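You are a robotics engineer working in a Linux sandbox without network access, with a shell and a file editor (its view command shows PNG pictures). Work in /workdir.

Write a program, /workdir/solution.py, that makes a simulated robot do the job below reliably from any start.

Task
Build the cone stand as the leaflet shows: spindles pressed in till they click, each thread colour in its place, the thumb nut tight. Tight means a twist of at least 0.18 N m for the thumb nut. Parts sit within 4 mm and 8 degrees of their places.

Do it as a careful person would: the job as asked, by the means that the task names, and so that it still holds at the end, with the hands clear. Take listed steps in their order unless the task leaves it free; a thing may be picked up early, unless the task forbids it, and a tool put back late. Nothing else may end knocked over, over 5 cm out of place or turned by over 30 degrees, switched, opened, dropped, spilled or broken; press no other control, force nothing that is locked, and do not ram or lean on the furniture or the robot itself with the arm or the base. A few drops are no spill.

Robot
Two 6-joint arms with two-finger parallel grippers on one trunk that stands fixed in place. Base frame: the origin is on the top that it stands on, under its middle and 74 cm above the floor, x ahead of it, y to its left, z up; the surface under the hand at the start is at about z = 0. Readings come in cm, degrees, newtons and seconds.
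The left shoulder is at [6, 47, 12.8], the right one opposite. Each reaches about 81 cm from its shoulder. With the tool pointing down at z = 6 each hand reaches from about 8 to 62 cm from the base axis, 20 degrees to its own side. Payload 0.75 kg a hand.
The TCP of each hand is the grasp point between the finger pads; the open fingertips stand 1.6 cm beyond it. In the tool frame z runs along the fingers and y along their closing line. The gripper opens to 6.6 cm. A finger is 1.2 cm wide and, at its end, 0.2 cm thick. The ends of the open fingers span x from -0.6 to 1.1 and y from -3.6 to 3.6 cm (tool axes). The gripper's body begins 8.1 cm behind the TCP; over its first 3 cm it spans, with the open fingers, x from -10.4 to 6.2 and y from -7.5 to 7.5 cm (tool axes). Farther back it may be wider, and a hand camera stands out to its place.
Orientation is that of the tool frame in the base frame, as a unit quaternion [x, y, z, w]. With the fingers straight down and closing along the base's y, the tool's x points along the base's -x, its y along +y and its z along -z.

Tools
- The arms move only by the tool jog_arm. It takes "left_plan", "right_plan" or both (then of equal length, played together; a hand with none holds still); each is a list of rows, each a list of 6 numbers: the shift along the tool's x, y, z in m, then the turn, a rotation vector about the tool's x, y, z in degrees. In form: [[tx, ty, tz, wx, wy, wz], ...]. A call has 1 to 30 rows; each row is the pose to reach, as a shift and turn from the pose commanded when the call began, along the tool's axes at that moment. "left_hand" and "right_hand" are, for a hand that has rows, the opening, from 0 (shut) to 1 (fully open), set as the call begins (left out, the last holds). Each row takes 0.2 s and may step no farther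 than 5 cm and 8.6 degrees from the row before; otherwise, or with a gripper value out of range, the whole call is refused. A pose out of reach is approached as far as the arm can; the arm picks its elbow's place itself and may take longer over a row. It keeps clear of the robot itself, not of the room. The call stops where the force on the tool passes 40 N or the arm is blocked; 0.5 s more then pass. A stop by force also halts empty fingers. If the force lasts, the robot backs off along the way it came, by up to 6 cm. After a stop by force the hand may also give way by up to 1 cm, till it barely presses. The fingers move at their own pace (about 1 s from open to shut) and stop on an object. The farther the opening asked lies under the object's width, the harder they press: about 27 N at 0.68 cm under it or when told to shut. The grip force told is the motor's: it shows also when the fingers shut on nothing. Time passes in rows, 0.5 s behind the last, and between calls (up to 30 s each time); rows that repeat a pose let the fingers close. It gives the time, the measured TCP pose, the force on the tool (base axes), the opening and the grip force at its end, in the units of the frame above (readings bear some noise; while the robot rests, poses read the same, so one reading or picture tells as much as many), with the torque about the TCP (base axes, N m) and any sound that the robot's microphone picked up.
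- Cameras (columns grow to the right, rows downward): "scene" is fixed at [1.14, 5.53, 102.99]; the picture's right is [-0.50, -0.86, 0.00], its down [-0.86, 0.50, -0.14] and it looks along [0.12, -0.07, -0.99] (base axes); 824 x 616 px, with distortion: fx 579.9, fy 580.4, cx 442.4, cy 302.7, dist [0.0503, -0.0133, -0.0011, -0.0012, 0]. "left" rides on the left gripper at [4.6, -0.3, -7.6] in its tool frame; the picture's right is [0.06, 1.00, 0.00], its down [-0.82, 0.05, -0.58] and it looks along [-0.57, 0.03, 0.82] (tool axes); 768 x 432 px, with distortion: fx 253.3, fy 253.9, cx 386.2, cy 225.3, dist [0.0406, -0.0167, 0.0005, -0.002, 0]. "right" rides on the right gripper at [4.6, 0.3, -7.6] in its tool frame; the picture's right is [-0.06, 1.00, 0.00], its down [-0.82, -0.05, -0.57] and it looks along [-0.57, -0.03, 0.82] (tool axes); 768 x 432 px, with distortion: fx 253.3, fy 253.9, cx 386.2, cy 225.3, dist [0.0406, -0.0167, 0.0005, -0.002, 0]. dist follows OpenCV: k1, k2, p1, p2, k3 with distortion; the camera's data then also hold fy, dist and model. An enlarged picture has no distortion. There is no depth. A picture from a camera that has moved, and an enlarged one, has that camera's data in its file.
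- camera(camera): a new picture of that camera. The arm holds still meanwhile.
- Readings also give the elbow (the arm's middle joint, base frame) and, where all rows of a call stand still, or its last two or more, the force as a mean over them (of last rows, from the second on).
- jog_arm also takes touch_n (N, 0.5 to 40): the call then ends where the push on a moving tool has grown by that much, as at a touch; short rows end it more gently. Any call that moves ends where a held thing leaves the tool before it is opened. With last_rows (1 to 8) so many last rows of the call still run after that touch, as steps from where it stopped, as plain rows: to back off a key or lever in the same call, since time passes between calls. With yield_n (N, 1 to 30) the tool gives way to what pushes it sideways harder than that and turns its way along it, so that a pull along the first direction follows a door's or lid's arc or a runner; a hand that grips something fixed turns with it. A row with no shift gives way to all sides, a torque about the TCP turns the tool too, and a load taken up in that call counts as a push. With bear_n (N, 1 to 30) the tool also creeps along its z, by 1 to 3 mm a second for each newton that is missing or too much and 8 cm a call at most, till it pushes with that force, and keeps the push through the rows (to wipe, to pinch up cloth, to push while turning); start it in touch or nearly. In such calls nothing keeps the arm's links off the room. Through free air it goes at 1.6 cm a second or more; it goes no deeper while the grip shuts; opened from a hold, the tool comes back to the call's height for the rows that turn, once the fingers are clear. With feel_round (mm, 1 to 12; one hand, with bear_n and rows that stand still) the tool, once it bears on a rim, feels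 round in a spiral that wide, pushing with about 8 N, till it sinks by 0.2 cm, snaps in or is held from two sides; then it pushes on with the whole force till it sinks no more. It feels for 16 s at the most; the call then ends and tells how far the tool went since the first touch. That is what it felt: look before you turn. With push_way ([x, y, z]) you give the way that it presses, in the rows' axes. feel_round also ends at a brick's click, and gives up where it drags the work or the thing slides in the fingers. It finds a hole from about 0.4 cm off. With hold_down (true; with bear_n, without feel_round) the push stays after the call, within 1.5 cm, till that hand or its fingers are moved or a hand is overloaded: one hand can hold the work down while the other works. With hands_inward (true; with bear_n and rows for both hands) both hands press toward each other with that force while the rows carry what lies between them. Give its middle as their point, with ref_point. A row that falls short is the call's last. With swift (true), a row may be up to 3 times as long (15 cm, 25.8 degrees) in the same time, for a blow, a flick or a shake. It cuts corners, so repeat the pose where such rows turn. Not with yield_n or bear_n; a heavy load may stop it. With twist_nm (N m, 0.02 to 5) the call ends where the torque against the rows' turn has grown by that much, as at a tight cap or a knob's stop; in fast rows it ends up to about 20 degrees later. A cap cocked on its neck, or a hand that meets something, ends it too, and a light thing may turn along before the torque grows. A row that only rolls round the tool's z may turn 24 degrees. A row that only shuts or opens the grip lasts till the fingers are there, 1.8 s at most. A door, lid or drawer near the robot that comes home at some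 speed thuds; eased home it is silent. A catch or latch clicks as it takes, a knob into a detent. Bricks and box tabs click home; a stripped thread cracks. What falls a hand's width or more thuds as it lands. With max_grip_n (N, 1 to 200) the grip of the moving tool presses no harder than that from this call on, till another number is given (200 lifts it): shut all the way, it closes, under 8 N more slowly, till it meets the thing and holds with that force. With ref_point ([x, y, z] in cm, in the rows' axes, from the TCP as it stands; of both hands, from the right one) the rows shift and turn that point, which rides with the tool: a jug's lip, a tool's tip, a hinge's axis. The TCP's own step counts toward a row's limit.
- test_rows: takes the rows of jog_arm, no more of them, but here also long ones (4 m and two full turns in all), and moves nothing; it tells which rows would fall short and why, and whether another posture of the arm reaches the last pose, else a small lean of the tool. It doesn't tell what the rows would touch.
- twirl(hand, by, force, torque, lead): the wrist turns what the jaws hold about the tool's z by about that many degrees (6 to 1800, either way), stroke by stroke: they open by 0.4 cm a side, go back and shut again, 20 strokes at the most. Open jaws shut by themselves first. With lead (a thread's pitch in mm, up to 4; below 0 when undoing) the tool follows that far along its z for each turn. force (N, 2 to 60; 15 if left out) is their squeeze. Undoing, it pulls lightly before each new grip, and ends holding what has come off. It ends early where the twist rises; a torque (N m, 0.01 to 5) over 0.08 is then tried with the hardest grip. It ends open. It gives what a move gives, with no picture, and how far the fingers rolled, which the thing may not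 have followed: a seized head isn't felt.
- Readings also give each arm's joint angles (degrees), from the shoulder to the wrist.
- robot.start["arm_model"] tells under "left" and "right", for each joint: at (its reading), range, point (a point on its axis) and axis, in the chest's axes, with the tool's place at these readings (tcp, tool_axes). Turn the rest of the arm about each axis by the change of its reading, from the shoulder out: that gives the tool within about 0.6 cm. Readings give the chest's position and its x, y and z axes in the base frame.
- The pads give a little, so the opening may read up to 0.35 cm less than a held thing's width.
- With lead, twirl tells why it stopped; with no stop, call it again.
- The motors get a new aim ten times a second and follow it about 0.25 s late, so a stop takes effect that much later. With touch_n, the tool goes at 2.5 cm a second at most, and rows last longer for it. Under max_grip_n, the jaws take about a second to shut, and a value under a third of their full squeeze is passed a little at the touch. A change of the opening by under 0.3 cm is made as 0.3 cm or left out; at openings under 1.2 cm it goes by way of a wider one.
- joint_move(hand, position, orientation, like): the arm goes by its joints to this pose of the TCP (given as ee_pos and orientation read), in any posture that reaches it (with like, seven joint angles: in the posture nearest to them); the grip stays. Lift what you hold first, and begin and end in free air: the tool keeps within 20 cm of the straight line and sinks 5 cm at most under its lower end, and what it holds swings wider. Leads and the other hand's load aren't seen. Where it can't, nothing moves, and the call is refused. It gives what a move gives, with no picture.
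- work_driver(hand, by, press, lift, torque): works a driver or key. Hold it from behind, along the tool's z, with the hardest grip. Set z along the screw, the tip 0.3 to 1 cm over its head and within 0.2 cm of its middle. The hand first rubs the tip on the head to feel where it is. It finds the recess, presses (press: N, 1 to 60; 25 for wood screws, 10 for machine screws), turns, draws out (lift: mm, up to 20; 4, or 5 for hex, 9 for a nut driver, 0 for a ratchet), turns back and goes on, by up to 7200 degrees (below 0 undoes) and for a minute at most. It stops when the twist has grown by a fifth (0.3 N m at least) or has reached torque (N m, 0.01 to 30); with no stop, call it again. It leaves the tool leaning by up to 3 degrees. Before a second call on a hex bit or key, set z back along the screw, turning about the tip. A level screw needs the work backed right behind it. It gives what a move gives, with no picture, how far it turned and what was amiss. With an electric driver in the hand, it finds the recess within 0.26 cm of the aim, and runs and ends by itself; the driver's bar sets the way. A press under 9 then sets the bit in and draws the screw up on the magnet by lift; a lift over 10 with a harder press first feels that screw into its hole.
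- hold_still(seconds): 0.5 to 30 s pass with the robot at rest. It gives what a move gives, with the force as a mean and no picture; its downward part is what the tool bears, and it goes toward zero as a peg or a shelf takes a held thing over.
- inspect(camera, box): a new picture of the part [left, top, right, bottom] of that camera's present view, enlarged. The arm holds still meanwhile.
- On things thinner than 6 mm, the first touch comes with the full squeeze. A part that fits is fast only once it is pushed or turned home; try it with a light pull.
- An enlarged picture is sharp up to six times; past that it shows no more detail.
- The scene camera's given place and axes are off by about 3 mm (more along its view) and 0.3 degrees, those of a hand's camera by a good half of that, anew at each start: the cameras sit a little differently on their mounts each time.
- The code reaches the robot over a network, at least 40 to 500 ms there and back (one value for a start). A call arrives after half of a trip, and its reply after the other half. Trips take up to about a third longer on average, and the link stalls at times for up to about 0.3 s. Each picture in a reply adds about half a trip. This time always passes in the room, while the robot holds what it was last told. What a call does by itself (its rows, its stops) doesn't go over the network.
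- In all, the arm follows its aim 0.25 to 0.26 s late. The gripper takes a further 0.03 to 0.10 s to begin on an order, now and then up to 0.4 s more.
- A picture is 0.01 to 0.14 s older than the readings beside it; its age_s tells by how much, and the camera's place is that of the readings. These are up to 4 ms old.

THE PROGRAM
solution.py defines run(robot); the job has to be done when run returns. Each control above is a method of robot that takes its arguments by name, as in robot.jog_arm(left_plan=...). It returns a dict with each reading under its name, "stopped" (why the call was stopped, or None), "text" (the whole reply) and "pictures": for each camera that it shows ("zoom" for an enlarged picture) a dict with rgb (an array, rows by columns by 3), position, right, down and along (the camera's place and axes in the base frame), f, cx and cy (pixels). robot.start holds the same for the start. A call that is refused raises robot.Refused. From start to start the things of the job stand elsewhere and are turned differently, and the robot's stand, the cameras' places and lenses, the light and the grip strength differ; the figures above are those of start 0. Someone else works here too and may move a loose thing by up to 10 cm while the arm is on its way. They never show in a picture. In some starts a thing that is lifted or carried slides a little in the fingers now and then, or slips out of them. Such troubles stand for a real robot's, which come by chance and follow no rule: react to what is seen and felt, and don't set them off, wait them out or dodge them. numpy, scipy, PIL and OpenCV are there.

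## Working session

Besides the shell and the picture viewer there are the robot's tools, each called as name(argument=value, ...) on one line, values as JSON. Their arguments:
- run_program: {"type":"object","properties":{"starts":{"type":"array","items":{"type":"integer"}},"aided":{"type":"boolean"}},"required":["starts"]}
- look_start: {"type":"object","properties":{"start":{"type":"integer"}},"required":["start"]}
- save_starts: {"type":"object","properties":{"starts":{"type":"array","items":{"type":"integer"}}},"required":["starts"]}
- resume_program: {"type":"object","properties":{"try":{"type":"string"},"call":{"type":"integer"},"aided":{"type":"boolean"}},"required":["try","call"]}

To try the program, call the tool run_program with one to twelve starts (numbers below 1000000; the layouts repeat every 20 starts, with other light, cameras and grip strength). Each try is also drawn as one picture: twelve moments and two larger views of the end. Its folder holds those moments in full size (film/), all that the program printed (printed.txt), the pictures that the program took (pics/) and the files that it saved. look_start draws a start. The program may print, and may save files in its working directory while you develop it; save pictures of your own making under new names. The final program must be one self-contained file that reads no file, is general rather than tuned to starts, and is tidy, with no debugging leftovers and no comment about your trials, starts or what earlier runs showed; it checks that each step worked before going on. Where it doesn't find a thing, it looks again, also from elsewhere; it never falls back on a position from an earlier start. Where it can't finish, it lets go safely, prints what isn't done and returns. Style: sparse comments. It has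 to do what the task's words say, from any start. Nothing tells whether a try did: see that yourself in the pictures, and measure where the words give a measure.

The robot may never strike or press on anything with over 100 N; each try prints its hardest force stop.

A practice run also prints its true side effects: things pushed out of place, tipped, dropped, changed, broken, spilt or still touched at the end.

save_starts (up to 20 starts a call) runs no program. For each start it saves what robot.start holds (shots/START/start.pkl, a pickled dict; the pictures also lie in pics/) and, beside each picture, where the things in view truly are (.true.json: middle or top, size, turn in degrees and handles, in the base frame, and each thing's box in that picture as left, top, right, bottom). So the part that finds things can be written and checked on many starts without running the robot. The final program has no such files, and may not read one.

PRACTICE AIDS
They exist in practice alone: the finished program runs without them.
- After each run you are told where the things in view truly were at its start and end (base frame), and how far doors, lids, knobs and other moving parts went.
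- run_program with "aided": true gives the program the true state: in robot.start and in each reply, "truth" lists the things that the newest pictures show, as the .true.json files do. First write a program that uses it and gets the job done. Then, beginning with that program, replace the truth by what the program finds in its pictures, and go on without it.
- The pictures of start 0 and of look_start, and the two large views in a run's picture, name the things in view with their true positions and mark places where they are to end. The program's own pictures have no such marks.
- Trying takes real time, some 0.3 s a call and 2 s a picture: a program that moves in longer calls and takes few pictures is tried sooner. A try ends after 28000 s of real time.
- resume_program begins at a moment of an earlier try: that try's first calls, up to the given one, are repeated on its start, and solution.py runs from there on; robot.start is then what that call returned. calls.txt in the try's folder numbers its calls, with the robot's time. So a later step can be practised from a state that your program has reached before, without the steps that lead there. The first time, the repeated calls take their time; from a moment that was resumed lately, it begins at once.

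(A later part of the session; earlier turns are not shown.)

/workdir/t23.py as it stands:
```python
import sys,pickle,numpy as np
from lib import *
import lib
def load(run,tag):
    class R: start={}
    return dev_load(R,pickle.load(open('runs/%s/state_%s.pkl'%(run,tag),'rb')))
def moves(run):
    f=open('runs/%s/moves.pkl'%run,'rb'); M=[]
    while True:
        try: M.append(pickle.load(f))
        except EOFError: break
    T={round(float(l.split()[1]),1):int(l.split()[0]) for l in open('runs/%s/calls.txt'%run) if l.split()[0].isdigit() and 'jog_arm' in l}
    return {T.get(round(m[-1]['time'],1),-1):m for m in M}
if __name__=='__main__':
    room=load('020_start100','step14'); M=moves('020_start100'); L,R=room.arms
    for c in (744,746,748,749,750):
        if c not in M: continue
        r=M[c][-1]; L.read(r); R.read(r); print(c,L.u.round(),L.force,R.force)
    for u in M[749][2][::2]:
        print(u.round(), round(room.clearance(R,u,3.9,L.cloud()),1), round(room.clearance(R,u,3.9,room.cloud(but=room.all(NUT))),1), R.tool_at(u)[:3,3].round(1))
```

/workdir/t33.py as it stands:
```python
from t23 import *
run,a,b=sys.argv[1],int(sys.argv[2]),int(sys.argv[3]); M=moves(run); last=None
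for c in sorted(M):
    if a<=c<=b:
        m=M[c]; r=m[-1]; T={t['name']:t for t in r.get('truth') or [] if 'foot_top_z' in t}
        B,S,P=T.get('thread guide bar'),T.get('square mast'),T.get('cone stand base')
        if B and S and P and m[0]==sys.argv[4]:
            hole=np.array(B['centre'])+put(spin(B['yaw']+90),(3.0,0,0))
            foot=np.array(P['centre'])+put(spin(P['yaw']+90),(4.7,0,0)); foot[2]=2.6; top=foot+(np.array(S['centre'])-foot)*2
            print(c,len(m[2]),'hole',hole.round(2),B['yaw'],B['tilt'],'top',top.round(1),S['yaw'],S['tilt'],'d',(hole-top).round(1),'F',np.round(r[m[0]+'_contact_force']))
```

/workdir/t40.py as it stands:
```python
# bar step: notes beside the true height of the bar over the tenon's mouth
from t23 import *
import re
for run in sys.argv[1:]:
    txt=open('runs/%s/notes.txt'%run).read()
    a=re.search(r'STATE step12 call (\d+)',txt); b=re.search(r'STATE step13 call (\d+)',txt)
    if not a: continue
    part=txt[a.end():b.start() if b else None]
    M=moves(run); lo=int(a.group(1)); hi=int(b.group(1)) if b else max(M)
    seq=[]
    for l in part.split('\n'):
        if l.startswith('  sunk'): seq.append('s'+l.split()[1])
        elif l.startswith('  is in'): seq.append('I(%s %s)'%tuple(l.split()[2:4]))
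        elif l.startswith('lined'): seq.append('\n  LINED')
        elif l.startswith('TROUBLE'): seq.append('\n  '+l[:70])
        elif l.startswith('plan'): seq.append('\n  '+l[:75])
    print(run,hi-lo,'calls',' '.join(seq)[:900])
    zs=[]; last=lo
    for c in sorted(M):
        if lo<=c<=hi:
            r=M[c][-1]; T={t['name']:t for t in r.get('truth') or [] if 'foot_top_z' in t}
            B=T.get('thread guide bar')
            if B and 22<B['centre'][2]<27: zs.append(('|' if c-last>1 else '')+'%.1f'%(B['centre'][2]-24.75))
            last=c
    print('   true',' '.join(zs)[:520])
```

```bash
cd /workdir; python3 t40.py 024_start223 024_start227 024_start228 024_start237 024_start238 $(cd runs; ls -d 023_*)
```

```text
024_start223 50 calls 
  plan guide bar right 6.04 4.8 tilt 50. at [0.  0.  1.2] [  27.01    6.34  1 
  LINED s-1.28 I(0.95 -1.22) s-0.11 s-1.06 I(0.98 -0.33) s-0.27
   true 1.9 1.9 1.6 1.2 0.4 0.4 |-0.1 -0.1 -0.1 -0.1 0.2 0.2 0.1 -0.1 -0.6 -0.6 -0.6 -1.1 -1.1 |-1.1 -1.1 -0.9 -1.2 -1.2
024_start227 55 calls 
  plan guide bar right 11.58 4. tilt 50. at [-6.4  6.8  1.2] [  69.22    6.33 s0.38 s0.09 
  plan guide bar right 5.46 4.8 tilt 28. at [0.   0.   1.17] [ 60.26   3.04 1 
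  LINED s-1.54 I(0.86 -1.47) s-1.05 I(0.96 -1.21) s-1.21
   true 2.1 2.1 1.8 1.6 0.9 0.9 0.6 0.1 0.1 |-0.2 -0.4 -0.6 -1.1 |-1.1 -1.2 -1.2
024_start228 62 calls 
  plan guide bar right 10.13 4. tilt 50. at [-6.4  6.8  1.2] [  68.94    7.25 s0.49 s0.47 
  plan guide bar right 7. 4.8 tilt 28. at [0.   0.   1.17] [ 65.37  12.25 121 
  LINED s-1.35 I(0.88 -1.36) s-0.78 I(0.9 -0.49) s-0.79
   true 2.1 1.9 1.9 1.8 1.2 0.4 0.2 0.2 |0.1 -0.1 -0.4 -0.8 -0.8 |-1.1 -1.1 -1.1 -1.1 -1.2 -1.2
024_start237 41 calls 
  plan guide bar left 5.39 4.8 tilt 28. at [0.   0.   1.17] [-53.26  21.83 10 
  LINED s-1.76 I(0.94 -1.71) s-0.93 I(0.91 -0.86) s-1.09
   true 2.1 1.4 0.9 0.6 0.4 -0.1 -0.1 |-0.1 -0.2 -0.6 -0.6 -0.9 |-1.1 -1.1 -1.1 -1.1 -1.2 -1.2
024_start238 39 calls 
  plan guide bar right 7.58 4.8 tilt 28. at [0.   0.   1.17] [  75.7    30.76 
  LINED s-1.24 I(0.88 -1.11) s-1.11 I(0.74 -0.38) s-0.41
   true 1.9 1.9 1.2 0.8 0.9 0.6 0.6 |0.4 -0.1 -0.2 -0.4 -0.6 -1.1 |-1.1 -1.1 -0.9 -1.2 -1.2
023_start202 90 calls 
  plan guide bar right 4.61 3.5 tilt 20. at [-3.5   0.    1.13] [  75.71   29 
  plan guide bar right 4.93 4.8 tilt 35. at [0.  0.  1.2] [  74.6    32.7     s0.45 s0.07 
  plan guide bar right 6.27 4.8 tilt 28. at [0.   0.   1.17] [  56.57   -1.07 
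  LINED 
  TROUBLE Unfit('the guide bar cannot be fitted as it is held') call 107 s0.45 s0.42 
  plan guide bar right 4.71 4.8 tilt 28. at [0.   0.   1.17] [  72.67   26.59 
  LINED s-1.39 I(0.8 -1.41) s-0.88 I(0.84 -0.86) s-1.03
   true 2.1 1.6 0.9 0.9 0.6 0.6 0.2 0.1 |-0.2 -0.4 -0.9 |-0.9 -1.1 -1.1 -1.1 -1.1 -1.2 -1.2
023_start205 68 calls 
  plan guide bar left 8.53 4.8 tilt 28. at [0.   0.   1.17] [-75.86  33.88  8 
  plan guide bar right 1.8 3.5 tilt 20. at [-3.5   0.    1.13] [  72.75   35. s0.53 s0.12 
  plan guide bar right 9.92 4.8 tilt 35. at [0.  0.  1.2] [ 35.47  -4.6  148. 
  LINED s-1.33 I(0.96 -1.32) s-0.94 I(0.98 -0.61) s-0.74
   true 2.1 1.9 1.4 0.6 0.4 0.4 0.2 |0.2 -0.1 -0.1 -0.6 -0.9 |-0.9 -0.9 -1.1 -1.1 -1.2 -1.2
023_start206 42 calls 
  plan guide bar right 4.78 4.8 tilt 28. at [0.   0.   1.17] [  73.33   31.09 
  LINED s-1.21 I(0.87 -1.12) s-1.01 I(0.82 -0.7) s-0.86
   true 2.1 1.6 0.9 0.6 0.6 0.6 |0.4 0.1 -0.2 -0.4 -0.9 |-0.9 -0.9 -1.1 -1.1 -1.2 -1.2
023_start208 83 calls 
  plan guide bar right 7.04 4.8 tilt 28. at [0.   0.   1.17] [  75.58   31.52 
  TROUBLE Trouble('no grip suits the guide bar') call 70 
  TROUBLE Trouble('no grip suits the guide bar') call 80 
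  TROUBLE Trouble('no grip suits the guide bar') call 90 
  TROUBLE Trouble('no grip suits the guide bar') call 100 
  TROUBLE Trouble('no grip suits the guide bar') call 110 
  TROUBLE Trouble('no grip suits the guide bar') call 120 
  TROUBLE Trouble('no grip suits the guide bar') call 130 
  TROUBLE Trouble('no grip suits the guide bar') call 140
   true 
023_start209 216 calls 
  plan guide bar right 6.33 4.8 tilt 28. at [0.   0.   1.17] [  74.14   30.72 
  LINED s-1.39 I(0.8 -1.38) s0.14 s-0.72 I(0.89 -0.48) s-0.87 
  TROUBLE Lost('the guide bar is not where it was') call 103 
  plan guide bar right 8.01 4.8 tilt 20. at [0.   0.   1.13] [ 70.3   24.21   
  TROUBLE Lost('the guide bar is not where it was') call 128 
  plan guide bar right 8.01 4.8 tilt 20. at [0.   0.   1.13] [ 70.3   24.21   
  TROUBLE Lost('the guide bar is not where it was') call 152 
  plan guide bar right 8.01 4.8 tilt 20. at [0.   0.   1.13] [ 70.3   24.21   
  TROUBLE Lost('the guide bar is not where it was') call 176 
  plan guide bar right 8.01 4.8 tilt 20. at [0.   0.   1.13] [ 70.3   24.21   
  TROUBLE Lost('the guide bar is not where it was') call 200 
  plan guide bar right 8.01 4.8 tilt 20. at [0.   0.   1.13] [ 70.3   24.21   
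  TROUBLE Lost('the guide bar is not where it was') 
   true 2.1 1.8 1.4 0.6 0.1 0.1 |0.1 0.1 -0.1 0.4 0.2 0.1 -0.1 -0.4 -0.8 |-1.1 -1.1 -1.1 -1.1 -1.2 -1.2 |-1.2 |-1.2 -1.2 |-1.2 |-1.2 |-1.2 |-1.2 |-1.2 -1.2 |-1.2 |-1.2 |-1.2 |-1.2 |-1.2 |-1.2 |-1.2 |-1.2 |-1.2 |-1.2 |-1.2 -1.2 |-1.2 |-1.2 |-1.2 |-1.2 |-1.2 |-1.2 |-1.2 |-1.2 |-1.2 |-1.2 |-1.2 -1.2 |-1.2 |-1.2 |-1.2 |-1.2 |-1.2 |-1.2 |-1.2 |-1.2 |-1.2 |-1.2 |-1.2 -1.2 |-1.2 |-1.2 |-1.2 |-1.2 |-1.2 |-1.2 |-1.2 |-1.2 |-1.2 |-1.2 |-1.2 -1.2 |-1.2 |-1.2 |-1.2 |-1.2 |-1.2 |-1.2 |-1.2 |-1.2 |-1.2 |-1.2 |-1.2 -1.2 |-1.2 |-1.2 |-1.2
023_start211 59 calls 
  plan guide bar right 3.04 4. tilt 10. at [-6.4   2.8   1.05] [ 75.34  20.53 s0.34 s0.14 
  plan guide bar right 7.76 4.8 tilt 30. at [0.   0.   1.13] [ 68.55  18.31 1 
  LINED s-1.28 I(0.86 -1.39) s-0.77 I(0.92 -0.69) s-1.12
   true 2.1 1.9 1.9 1.6 0.6 0.4 0.4 |0.1 0.1 -0.1 -0.4 -0.6 -0.6 |-0.9 -1.1 -1.1 -1.2 -1.2
023_start213 43 calls 
  plan guide bar right 6.09 4.8 tilt 28. at [0.   0.   1.17] [  75.64   29.75 
  plan guide bar right 4.29 4.8 tilt 28. at [0.   0.   1.17] [  71.65   23.17 
  LINED s-1.24 I(0.88 -1.28) s-0.86 I(0.75 -0.44) s-0.68
   true 2.1 1.9 1.9 1.4 0.8 0.4 0.4 0.4 |0.2 -0.1 -0.4 -0.9 |-1.1 -1.1 -1.1 -0.9 -1.2 -1.2
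023_start215 40 calls 
  plan guide bar left 5.51 4.8 tilt 28. at [0.   0.   1.17] [-74.95  30.67  9 
  LINED s-1.61 I(0.85 -1.65) s-0.91 I(0.92 -1.38) s-1.38
   true 1.9 1.9 1.8 1.4 0.4 -0.1 -0.1 |-0.1 -0.1 -0.2 -0.9 -0.9 |-0.9 -1.2 -1.2
023_start216 46 calls 
  plan guide bar right 5.25 4.8 tilt 28. at [0.   0.   1.17] [  72.85   31.51 
  LINED s-1.22 I(0.92 -1.32) s-1.07 I(0.91 -0.68) s-0.65
   true 1.9 1.8 1.4 0.8 0.4 0.4 0.4 0.4 |0.1 -0.1 -0.6 -1.1 -1.1 |-1.1 -1.1 -1.1 -1.2 -1.2
023_start217 59 calls 
  plan guide bar left 3.14 3.5 tilt 10. at [-3.5   0.    1.05] [-72.74  29.94 s0.32 s0.08 
  plan guide bar left 6.37 4.8 tilt 20. at [0.   0.   1.13] [-54.39  17.07 11 
  LINED s-1.34 I(0.85 -1.34) s-0.99 I(0.92 -0.88) s-1.12
   true -0.4 2.1 1.8 1.6 1.4 0.6 0.2 0.2 |0.1 -0.1 -0.2 -0.4 -0.9 |-1.1 -1.1 -1.2 -1.2
023_start218 43 calls 
  plan guide bar right 6.94 4.8 tilt 28. at [0.   0.   1.17] [  75.21   30.79 
  LINED s-1.44 I(0.89 -1.45) s-1.02 I(0.93 -1.32) s-1.32 I(0.91 -1.25) s-1.25
   true 2.1 1.9 1.6 1.4 0.6 0.1 0.1 |0.1 -0.2 -0.2 -0.6 -1.1 -0.9 |-1.1 -1.2 -1.2
023_start219 220 calls 
  plan guide bar right 5.66 4.8 tilt 35. at [0.  0.  1.2] [  67.56   37.34    
  LINED s-1.53 I(0.87 -1.43) s-0.05 s-0.74 I(0.69 -0.5) s-0.86 
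  TROUBLE Lost('the guide bar is not where it was') call 112 
  plan guide bar right 5.49 4.8 tilt 35. at [0.  0.  1.2] [ 69.54  25.65  58. 
  TROUBLE Lost('the guide bar is not where it was') call 137 
  plan guide bar right 5.49 4.8 tilt 35. at [0.  0.  1.2] [ 69.54  25.65  58. 
  TROUBLE Lost('the guide bar is not where it was') call 161 
  plan guide bar right 5.49 4.8 tilt 35. at [0.  0.  1.2] [ 69.54  25.65  58. 
  TROUBLE Lost('the guide bar is not where it was') call 185 
  plan guide bar right 5.49 4.8 tilt 35. at [0.  0.  1.2] [ 69.54  25.65  58. 
  TROUBLE Lost('the guide bar is not where it was') call 209 
  plan guide bar right 5.49 4.8 tilt 35. at [0.  0.  1.2] [ 69.54  25.65  58. 
  TROUBLE Lost('the guide bar is not where it was')
   true 2.1 1.9 1.9 1.6 0.8 0.2 0.2 |0.1 0.1 0.1 0.1 -0.1 -0.2 -0.2 -0.8 |-0.9 -0.9 -0.9 -0.9 -0.6 -1.2 -1.2 |-1.2 -1.2 |-1.2 -1.2 |-1.2 |-1.2 |-1.2 |-1.2 |-1.2 -1.2 |-1.2 |-1.2 |-1.2 |-1.2 |-1.2 |-1.2 |-1.2 |-1.2 |-1.2 |-1.2 |-1.2 -1.2 |-1.2 |-1.2 |-1.2 |-1.2 |-1.2 |-1.2 |-1.2 |-1.2 |-1.2 |-1.2 |-1.2 -1.2 |-1.2 |-1.2 |-1.2 |-1.2 |-1.2 |-1.2 |-1.2 |-1.2 |-1.2 |-1.2 |-1.2 -1.2 |-1.2 |-1.2 |-1.2 |-1.2 |-1.2 |-1.2 |-1.2 |-1.2 |-1.2 |-1.2 |-1.2 -1.2 |-1.2 |-1.2 |-1.2 |-1.2 |-1.2 |-1.2 |-1.2 |-1.2 |-1.2 |-1.2 |-1.2 -1.2 |-1.2 |
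```

```bash
cd /workdir; grep -h 'STATE step1[23]' runs/024_start{221,239,224,232,230}/notes.txt;  python3 t33.py 024_start221 545 640 right | awk 'NR%2==0' | head -36; awk '/STATE step12/{f=1} f' runs/024_start221/notes.txt | cut -c1-330 | sed -n 2,32p
```

```text
STATE step12 call 527 time 760.2
STATE step12 call 626 time 912.3
STATE step12 call 490 time 741.1
STATE step13 call 770 time 1048.8
STATE step12 call 566 time 959.1
STATE step13 call 912 time 1316.6
STATE step12 call 504 time 1005.3
STATE step13 call 601 time 1168.6
546 2 hole [36.1 -8.1 26.3] -90.0 1 top [36.1 -7.8 25.6] 90.0 178 d [ 0.  -0.3  0.7] F [-2. -4.  2.]
548 2 hole [36.2 -8.1 26.3] -90.0 1 top [36.1 -7.8 25.6] 90.0 178 d [ 0.1 -0.3  0.7] F [-2. -2.  6.]
550 2 hole [36.  -8.1 26.5] -90.0 2 top [36.1 -7.8 25.6] 90.0 178 d [-0.1 -0.3  0.9] F [1. 1. 0.]
552 2 hole [36.2 -8.1 26.2] -90.0 2 top [36.3 -7.8 25.6] 90.0 178 d [-0.1 -0.3  0.6] F [ 0. -1.  4.]
554 2 hole [36.1 -8.  26.2] -90.0 2 top [36.1 -7.8 25.6] 90.0 178 d [ 0.  -0.2  0.6] F [-2. -4.  6.]
556 2 hole [36.2  -8.05 26.6 ] -89.0 2 top [36.3 -7.8 25.6] 90.0 177 d [-0.1 -0.2  1. ] F [-0.  1. -3.]
558 2 hole [36.1 -8.2 26.5] -90.0 1 top [36.3 -7.8 25.6] 90.0 177 d [-0.2 -0.4  0.9] F [-2. -4. -3.]
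560 2 hole [36.1 -8.1 26.3] -90.0 1 top [36.3 -7.8 25.6] 90.0 177 d [-0.2 -0.3  0.7] F [-1. -3.  1.]
562 2 hole [36.2  -8.15 26.2 ] -89.0 2 top [36.3 -7.8 25.6] 90.0 177 d [-0.1 -0.3  0.6] F [2. 5. 8.]
564 2 hole [36.2  -8.25 26.2 ] -89.0 3 top [36.3 -8.  25.6] 90.0 177 d [-0.1 -0.2  0.6] F [-2. -2.  9.]
566 3 hole [36.   -8.25 28.  ] -89.0 4 top [36.3 -8.  25.6] 90.0 177 d [-0.3 -0.2  2.4] F [-3. -6. -4.]
572 7 hole [36.6  -8.05 26.9 ] -89.0 3 top [36.3 -8.  25.6] 90.0 177 d [ 0.3 -0.   1.3] F [-3. -6. -4.]
574 2 hole [36.5 -8.  26.6] -90.0 2 top [36.3 -8.  25.6] 90.0 177 d [ 0.2 -0.   1. ] F [-0. -0. -0.]
576 2 hole [36.6 -8.1 26.4] -90.0 2 top [36.3 -8.  25.6] 90.0 177 d [ 0.3 -0.1  0.8] F [-1. -2. -0.]
578 2 hole [36.6  -8.05 26.3 ] -89.0 3 top [36.3 -7.8 25.6] 90.0 177 d [ 0.3 -0.2  0.7] F [0. 0. 9.]
580 2 hole [36.5  -8.15 26.3 ] -89.0 3 top [36.3 -8.  25.6] 90.0 177 d [ 0.2 -0.1  0.7] F [ 1.  1. 14.]
582 2 hole [36.3 -8.2 26.7] -90.0 3 top [36.5 -8.2 25.6] 90.0 176 d [-0.2  0.   1.1] F [-2. -4. -3.]
584 2 hole [36.4  -8.15 26.4 ] -89.0 2 top [36.5 -8.2 25.6] 90.0 176 d [-0.1  0.1  0.8] F [-3. -5. -2.]
586 2 hole [36.4 -8.1 26.3] -90.0 3 top [36.5 -8.2 25.6] 90.0 176 d [-0.1  0.1  0.7] F [-2. -3.  2.]
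588 2 hole [36.5 -8.1 26.3] -90.0 2 top [36.5 -8.2 25.6] 90.0 176 d [-0.   0.1  0.7] F [-1. -2.  6.]
590 2 hole [36.5  -8.05 26.8 ] -89.0 3 top [36.5 -8.2 25.6] 90.0 176 d [-0.   0.2  1.2] F [-1. -1. -2.]
592 2 hole [36.6 -8.1 26.4] -90.0 2 top [36.5 -8.2 25.6] 90.0 176 d [0.1 0.1 0.8] F [ 0. -1. -0.]
594 2 hole [36.6 -8.1 26.3] -90.0 2 top [36.5 -8.2 25.6] 90.0 175 d [0.1 0.1 0.7] F [1. 1. 4.]
596 2 hole [36.5 -8.2 26.5] -90.0 2 top [36.5 -8.4 25.6] 90.0 175 d [-0.   0.2  0.9] F [4. 6. 2.]
598 4 hole [36.4  -8.25 28.5 ] -89.0 3 top [36.5 -8.4 25.6] 90.0 175 d [-0.1  0.2  2.9] F [-3. -6. -5.]
604 6 hole [36.7 -8.9 27. ] -90.0 4 top [36.5 -8.4 25.6] 90.0 175 d [ 0.2 -0.5  1.4] F [-3. -5. -4.]
606 2 hole [36.7 -8.9 26.5] -90.0 4 top [36.5 -8.4 25.6] 90.0 175 d [ 0.2 -0.5  0.9] F [-3. -6. -3.]
608 2 hole [36.9 -8.8 26.4] -90.0 3 top [36.7 -8.4 25.6] 90.0 175 d [ 0.2 -0.4  0.8] F [-2. -5. -1.]
610 2 hole [36.8 -8.8 26.4] -90.0 4 top [36.7 -8.4 25.6] 90.0 175 d [ 0.1 -0.4  0.8] F [-1. -3.  5.]
612 2 hole [36.8 -8.7 26.9] -90.0 4 top [36.7 -8.4 25.6] 90.0 175 d [ 0.1 -0.3  1.3] F [2. 4. 0.]
614 2 hole [36.8  -8.95 26.5 ] -91.0 3 top [36.7 -8.4 25.6] 90.0 175 d [ 0.1 -0.6  0.9] F [-2. -3. -1.]
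616 2 hole [36.7 -9.1 26.3] -90.0 4 top [36.7 -8.6 25.6] 90.0 175 d [ 0.  -0.5  0.7] F [2. 6. 6.]
618 2 hole [36.8 -9.  26.3] -90.0 4 top [36.7 -8.4 25.6] 90.0 174 d [ 0.1 -0.6  0.7] F [-3. -3.  7.]
620 2 hole [36.8  -8.95 26.4 ] -89.0 5 top [36.9 -8.6 25.6] 90.0 174 d [-0.1 -0.3  0.8] F [2. 6. 1.]
622 2 hole [36.8  -8.85 26.5 ] -89.0 5 top [36.9 -8.6 25.6] 90.0 174 d [-0.1 -0.2  0.9] F [1. 2. 2.]
624 2 hole [36.8  -8.85 26.3 ] -89.0 5 top [36.9 -8.6 25.6] 90.0 173 d [-0.1 -0.2  0.7] F [-0. -2.  3.]
plan guide bar right 2.83 4.8 tilt 28. at [0.   0.   1.17] [  65.76   26.69   96.52   25.82   72.58 -124.24]
locate guide bar [0.79 0.89] 0.89 moved [-0.21 -0.15 -0.1 ] z 0.58 tilt 0.01
  trim [ 0.11 -0.05  0.01] [-0.29  0.09 -0.03]
  trim [-0.04 -0.02  0.01] [ 0.18  0.1  -0.1 ]
  at [ 0.04  0.02 -0.01] F [0.8 0.9 2.5]
grip guide bar 2.5 2.6 [ 0.04 -0.05  0.05] 33.2
watch 1.99 [105.  62.]
  gauge base [-0.   -0.04 -0.    0.    0.    0.01] mast [-0.   -0.   -0.    0.68  0.11  0.37]  bar [ 0.   -0.   -0.1   0.17  1.43  0.03] cam [-0.23  0.34 -0.16  0.04 -0.03  0.02] cam [-0.18 -0.06 -0.26 -0.05  0.29  0.22] 0/0 7/7 35/79 57/94 52/56 17/32 rough [-0.3   0.63  0.19  0.07 -0.01 -0.48]
  gauge base [-0. -0. -0.  0.  0.  0.] mast [-0.   -0.   -0.    0.01  0.03  0.04]  bar [ 0.01  0.   -0.01 -0.07  0.19 -0.02] cam [-0.01  0.   -0.01 -0.05  0.01 -0.03] cam [ 0.01  0.01 -0.01  0.02 -0.    0.07] 0/0 8/8 17/59 41/94 50/57 23/41 rough 
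lined guide bar [0.57 0.38 0.74] [-0.17  0.66 -0.12] [0.75 1.54 0.4 ] release 0.
  sunk 0.37 [ 0.04 -0.02] Fz 6.2
  sunk 0.35 [-0.    0.07] Fz 7.2
  sunk 0.34 [ 0.1  -0.15] Fz 9.1
watch 0.56 [104.  63.]
watch 6.61 [75. 71.]
  gauge base [ 0.   -0.    0.    0.    0.   -0.02] mast [ 0.   -0.    0.    0.69  0.87 -0.11]  bar [-0.04 -0.01  0.08 -0.29 -1.15  0.03] cam [ 0.07 -0.28 -0.03  0.1  -0.56  0.11] cam [ 0.08 -0.05 -0.05 -0.06 -0.11 -0.01] cam [ 0.19  0.07 -0.1  -0.02 -0.19 -0.26] 0/0 3/3 0/0 33/76 53/91 49/79 53/57 40/42 65/66 rough [ 0.1   0.05 
  gauge base [-0.    0.    0.   -0.    0.    0.01] mast [-0.    0.    0.   -0.01  0.05  0.  ]  bar [ 0.   -0.01  0.01 -0.01  0.05 -0.  ] cam [ 0.01 -0.04  0.01  0.04 -0.02  0.02] cam [-0.    0.    0.01 -0.03  0.01 -0.03] cam [ 0.02  0.01 -0.   -0.02 -0.02  0.02] 0/0 4/4 0/0 24/78 42/92 44/80 46/58 32/45 59/69 rough 
lined guide bar [0.29 0.44 0.8 ] [ 0.5  -0.04 -0.14] [ 0.49 -2.32 -0.19] release 0.
  sunk 0.24 [ 0.07 -0.1 ] Fz 14.2
  sunk 0.26 [-0.01 -0.02] Fz 5.7
  sunk 0.24 [ 0.11 -0.08] Fz 6.1
watch 1.59 [77. 72.]
watch 5.11 [135.  62.]
  gauge base [ 0.01 -0.02 -0.    0.    0.   -0.04] mast [ 0.   -0.   -0.    1.46  0.56 -0.08]  bar [ 0.    0.01 -0.02  0.12 -0.07 -0.06] cam [ 0.01  0.12 -0.05 -0.14 -0.35 -0.33] cam [-0.01 -0.04  0.05 -0.14  0.03  0.2 ] cam [-0.01  0.06 -0.14  0.63  0.1  -0.14] 0/0 0/0 0/0 35/77 48/77 35/48 55/59 72/72 71/73 rough [-0.32  0.66 
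  gauge base [-0.  0. -0.  0.  0. -0.] mast [-0.    0.   -0.    0.01  0.01 -0.  ]  bar [ 0.   -0.01  0.01 -0.01  0.03  0.  ] cam [-0.01 -0.01 -0.    0.   -0.02 -0.01] cam [ 0.   -0.    0.   -0.01 -0.01  0.02] cam [-0.01  0.   -0.02  0.01  0.02 -0.01] 0/0 0/0 0/0 13/61 42/79 27/48 47/58 60/71 73/75 rough 
lined guide bar [0.   0.44 0.88] [ 0.29  0.91 -0.08] [ 1.52 -0.73 -1.29] release 0.
  sunk 0.32 [-0.05  0.02] Fz 4.6
  sunk 0.29 [ 0.08 -0.13] Fz 8.7
  sunk 0.3 [ 0.27 -0.06] Fz 7.6
watch 1.98 [105.  62.]
watch 6.85 [75. 71.]
```

```bash
cd /workdir; for s in 221; do awk '/STATE step11/{f=1} /STATE step12/{f=0} f' runs/024_start$s/notes.txt | grep -v '^  gauge\|trim' | cut -c1-200 | head -70; grep -n 'mast' runs/024_start$s/notes.txt | grep -v gauge | head -20 | cut -c1-200; done; python3 t33.py 024_start239 700 760 right | awk 'NR%3==0' | head -20
```

```text
STATE step11 call 456 time 646.8
locate mast [0.83 0.94] 0.94 moved [  0.1  -20.4   -0.03] z 2. tilt 90.
plan mast left 5.6 3.6 tilt 50. at [ 0.  0. 12.] [ -44.44   42.29   74.39  -46.31   39.07 -107.09]
locate mast [0.74 0.69] 0.69 moved [-0.13  0.12 -0.02] z 1.98 tilt 90.
  at [ 0.03 -0.09  0.09] F [-4.5  5.5  1. ]
grip mast 1.31 1.4 [ 0.12 -0.07  0.02] 32.8
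watch 6.51 [-150.   53.]
  in hand 0.86 [0.75 0.02 0.54] [-0.08 -0.03  0.13]
lined mast [0.95 0.72] [ 0.72 -0.27  0.53] [-0.69 -0.19  1.21] release 0.
  sunk -0.64 [-0.04 -0.17] Fz 0.3
  sunk -0.14 [-0.05 -0.03] Fz -1.3
  sunk -0.7 [ 0.   -0.13] Fz 1.5
watch 5. [-150.   53.]
watch 6.1 [-75.  62.]
  in hand 0.79 [-0.7  -0.02 -0.7 ] [-0.13 -0.62  0.01]
lined mast [0.84 0.73] [-0.55  0.2  -0.58] [ 0.05 -0.22 -0.14] release 0.
  sunk -0.79 [-0.03 -0.12] Fz 1.6
watch 9.83 [-150.   53.]
  is in 0.91 -0.8 [-0.03  0.01] 1.33
  sunk -0.78 [ 0.05 -0.52] Fz 11.4
watch 5.56 [-150.   53.]
SEATED? mast 0.61 [ 0. -0.  0.] [0.76 0.43 0.  ]
   TRUE square mast [36.0, -7.5, 14.2] 91. 178 [2.6, 25.7]
14:found mast 0.85 [42.93 -6.38  2.03] 0.06 [0.85 0.71 0.53]
366:locate mast [0.83 0.94] 0.94 moved [  0.1  -20.4   -0.03] z 2. tilt 90.
367:plan mast left 5.6 3.6 tilt 50. at [ 0.  0. 12.] [ -44.44   42.29   74.39  -46.31   39.07 -107.09]
368:locate mast [0.74 0.69] 0.69 moved [-0.13  0.12 -0.02] z 1.98 tilt 90.
372:grip mast 1.31 1.4 [ 0.12 -0.07  0.02] 32.8
378:lined mast [0.95 0.72] [ 0.72 -0.27  0.53] [-0.69 -0.19  1.21] release 0.
388:lined mast [0.84 0.73] [-0.55  0.2  -0.58] [ 0.05 -0.22 -0.14] release 0.
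398:SEATED? mast 0.61 [ 0. -0.  0.] [0.76 0.43 0.  ]
399:   TRUE square mast [36.0, -7.5, 14.2] 91. 178 [2.6, 25.7]
706 2 hole [38.9  -3.55 27.2 ] -91.0 2 top [38.7 -3.5 25.6] 88.0 176 d [ 0.2 -0.   1.6] F [-3. -7. -3.]
709 2 hole [38.9 -3.5 26.4] -92.0 3 top [38.7 -3.5 25.6] 88.0 176 d [0.2 0.  0.8] F [-2. -6. -2.]
712 2 hole [38.8  -3.45 26.6 ] -91.0 3 top [38.7 -3.5 25.6] 88.0 176 d [0.1 0.1 1. ] F [ 1.  4. -1.]
715 2 hole [38.8 -3.7 26.8] -92.0 3 top [38.7 -3.5 25.6] 88.0 176 d [ 0.1 -0.2  1.2] F [-1. -5. -3.]
718 2 hole [38.8  -3.65 26.3 ] -91.0 1 top [38.7 -3.5 25.6] 88.0 176 d [ 0.1 -0.1  0.7] F [ 0. -1.  5.]
721 2 hole [38.8 -3.7 26.3] -92.0 1 top [38.7 -3.7 25.6] 88.0 176 d [0.1 0.  0.7] F [-0. -2.  0.]
724 4 hole [38.7  -3.65 28.7 ] -91.0 2 top [38.9 -3.7 25.6] 88.0 175 d [-0.2  0.1  3.1] F [-2. -7. -4.]
732 2 hole [39.6  -4.25 27.7 ] -91.0 3 top [38.9 -3.7 25.6] 88.0 175 d [ 0.7 -0.5  2.1] F [-2. -3. -0.]
735 2 hole [39.6 -4.3 26.7] -92.0 3 top [38.9 -3.7 25.6] 88.0 175 d [ 0.7 -0.6  1.1] F [-2. -4. -3.]
738 2 hole [39.5  -4.15 26.3 ] -91.0 3 top [38.7 -3.7 25.6] 88.0 175 d [ 0.8 -0.4  0.7] F [0. 1. 6.]
741 2 hole [39.4  -4.35 26.6 ] -91.0 3 top [39.3 -4.1 25.6] 88.0 173 d [ 0.1 -0.2  1. ] F [-3. -4. -3.]
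744 2 hole [39.5 -4.2 26.3] -92.0 3 top [39.3 -4.1 25.6] 88.0 173 d [ 0.2 -0.1  0.7] F [-1. -3.  1.]
747 2 hole [39.7 -4.2 26.7] -92.0 2 top [39.3 -3.9 25.6] 88.0 173 d [ 0.4 -0.3  1.1] F [-2. -5. -2.]
750 2 hole [39.7 -4.1 26.3] -92.0 2 top [39.3 -4.1 25.6] 88.0 173 d [0.4 0.  0.7] F [ 0. -2.  0.]
753 4 hole [39.8 -4.4 29.1] -92.0 3 top [39.5 -4.1 25.6] 88.0 173 d [ 0.3 -0.3  3.5] F [-2. -6. -4.]
760 2 hole [39.5  -4.05 27.2 ] -91.0 5 top [39.5 -4.1 25.6] 88.0 173 d [-0.   0.1  1.6] F [-2. -8. -4.]
```

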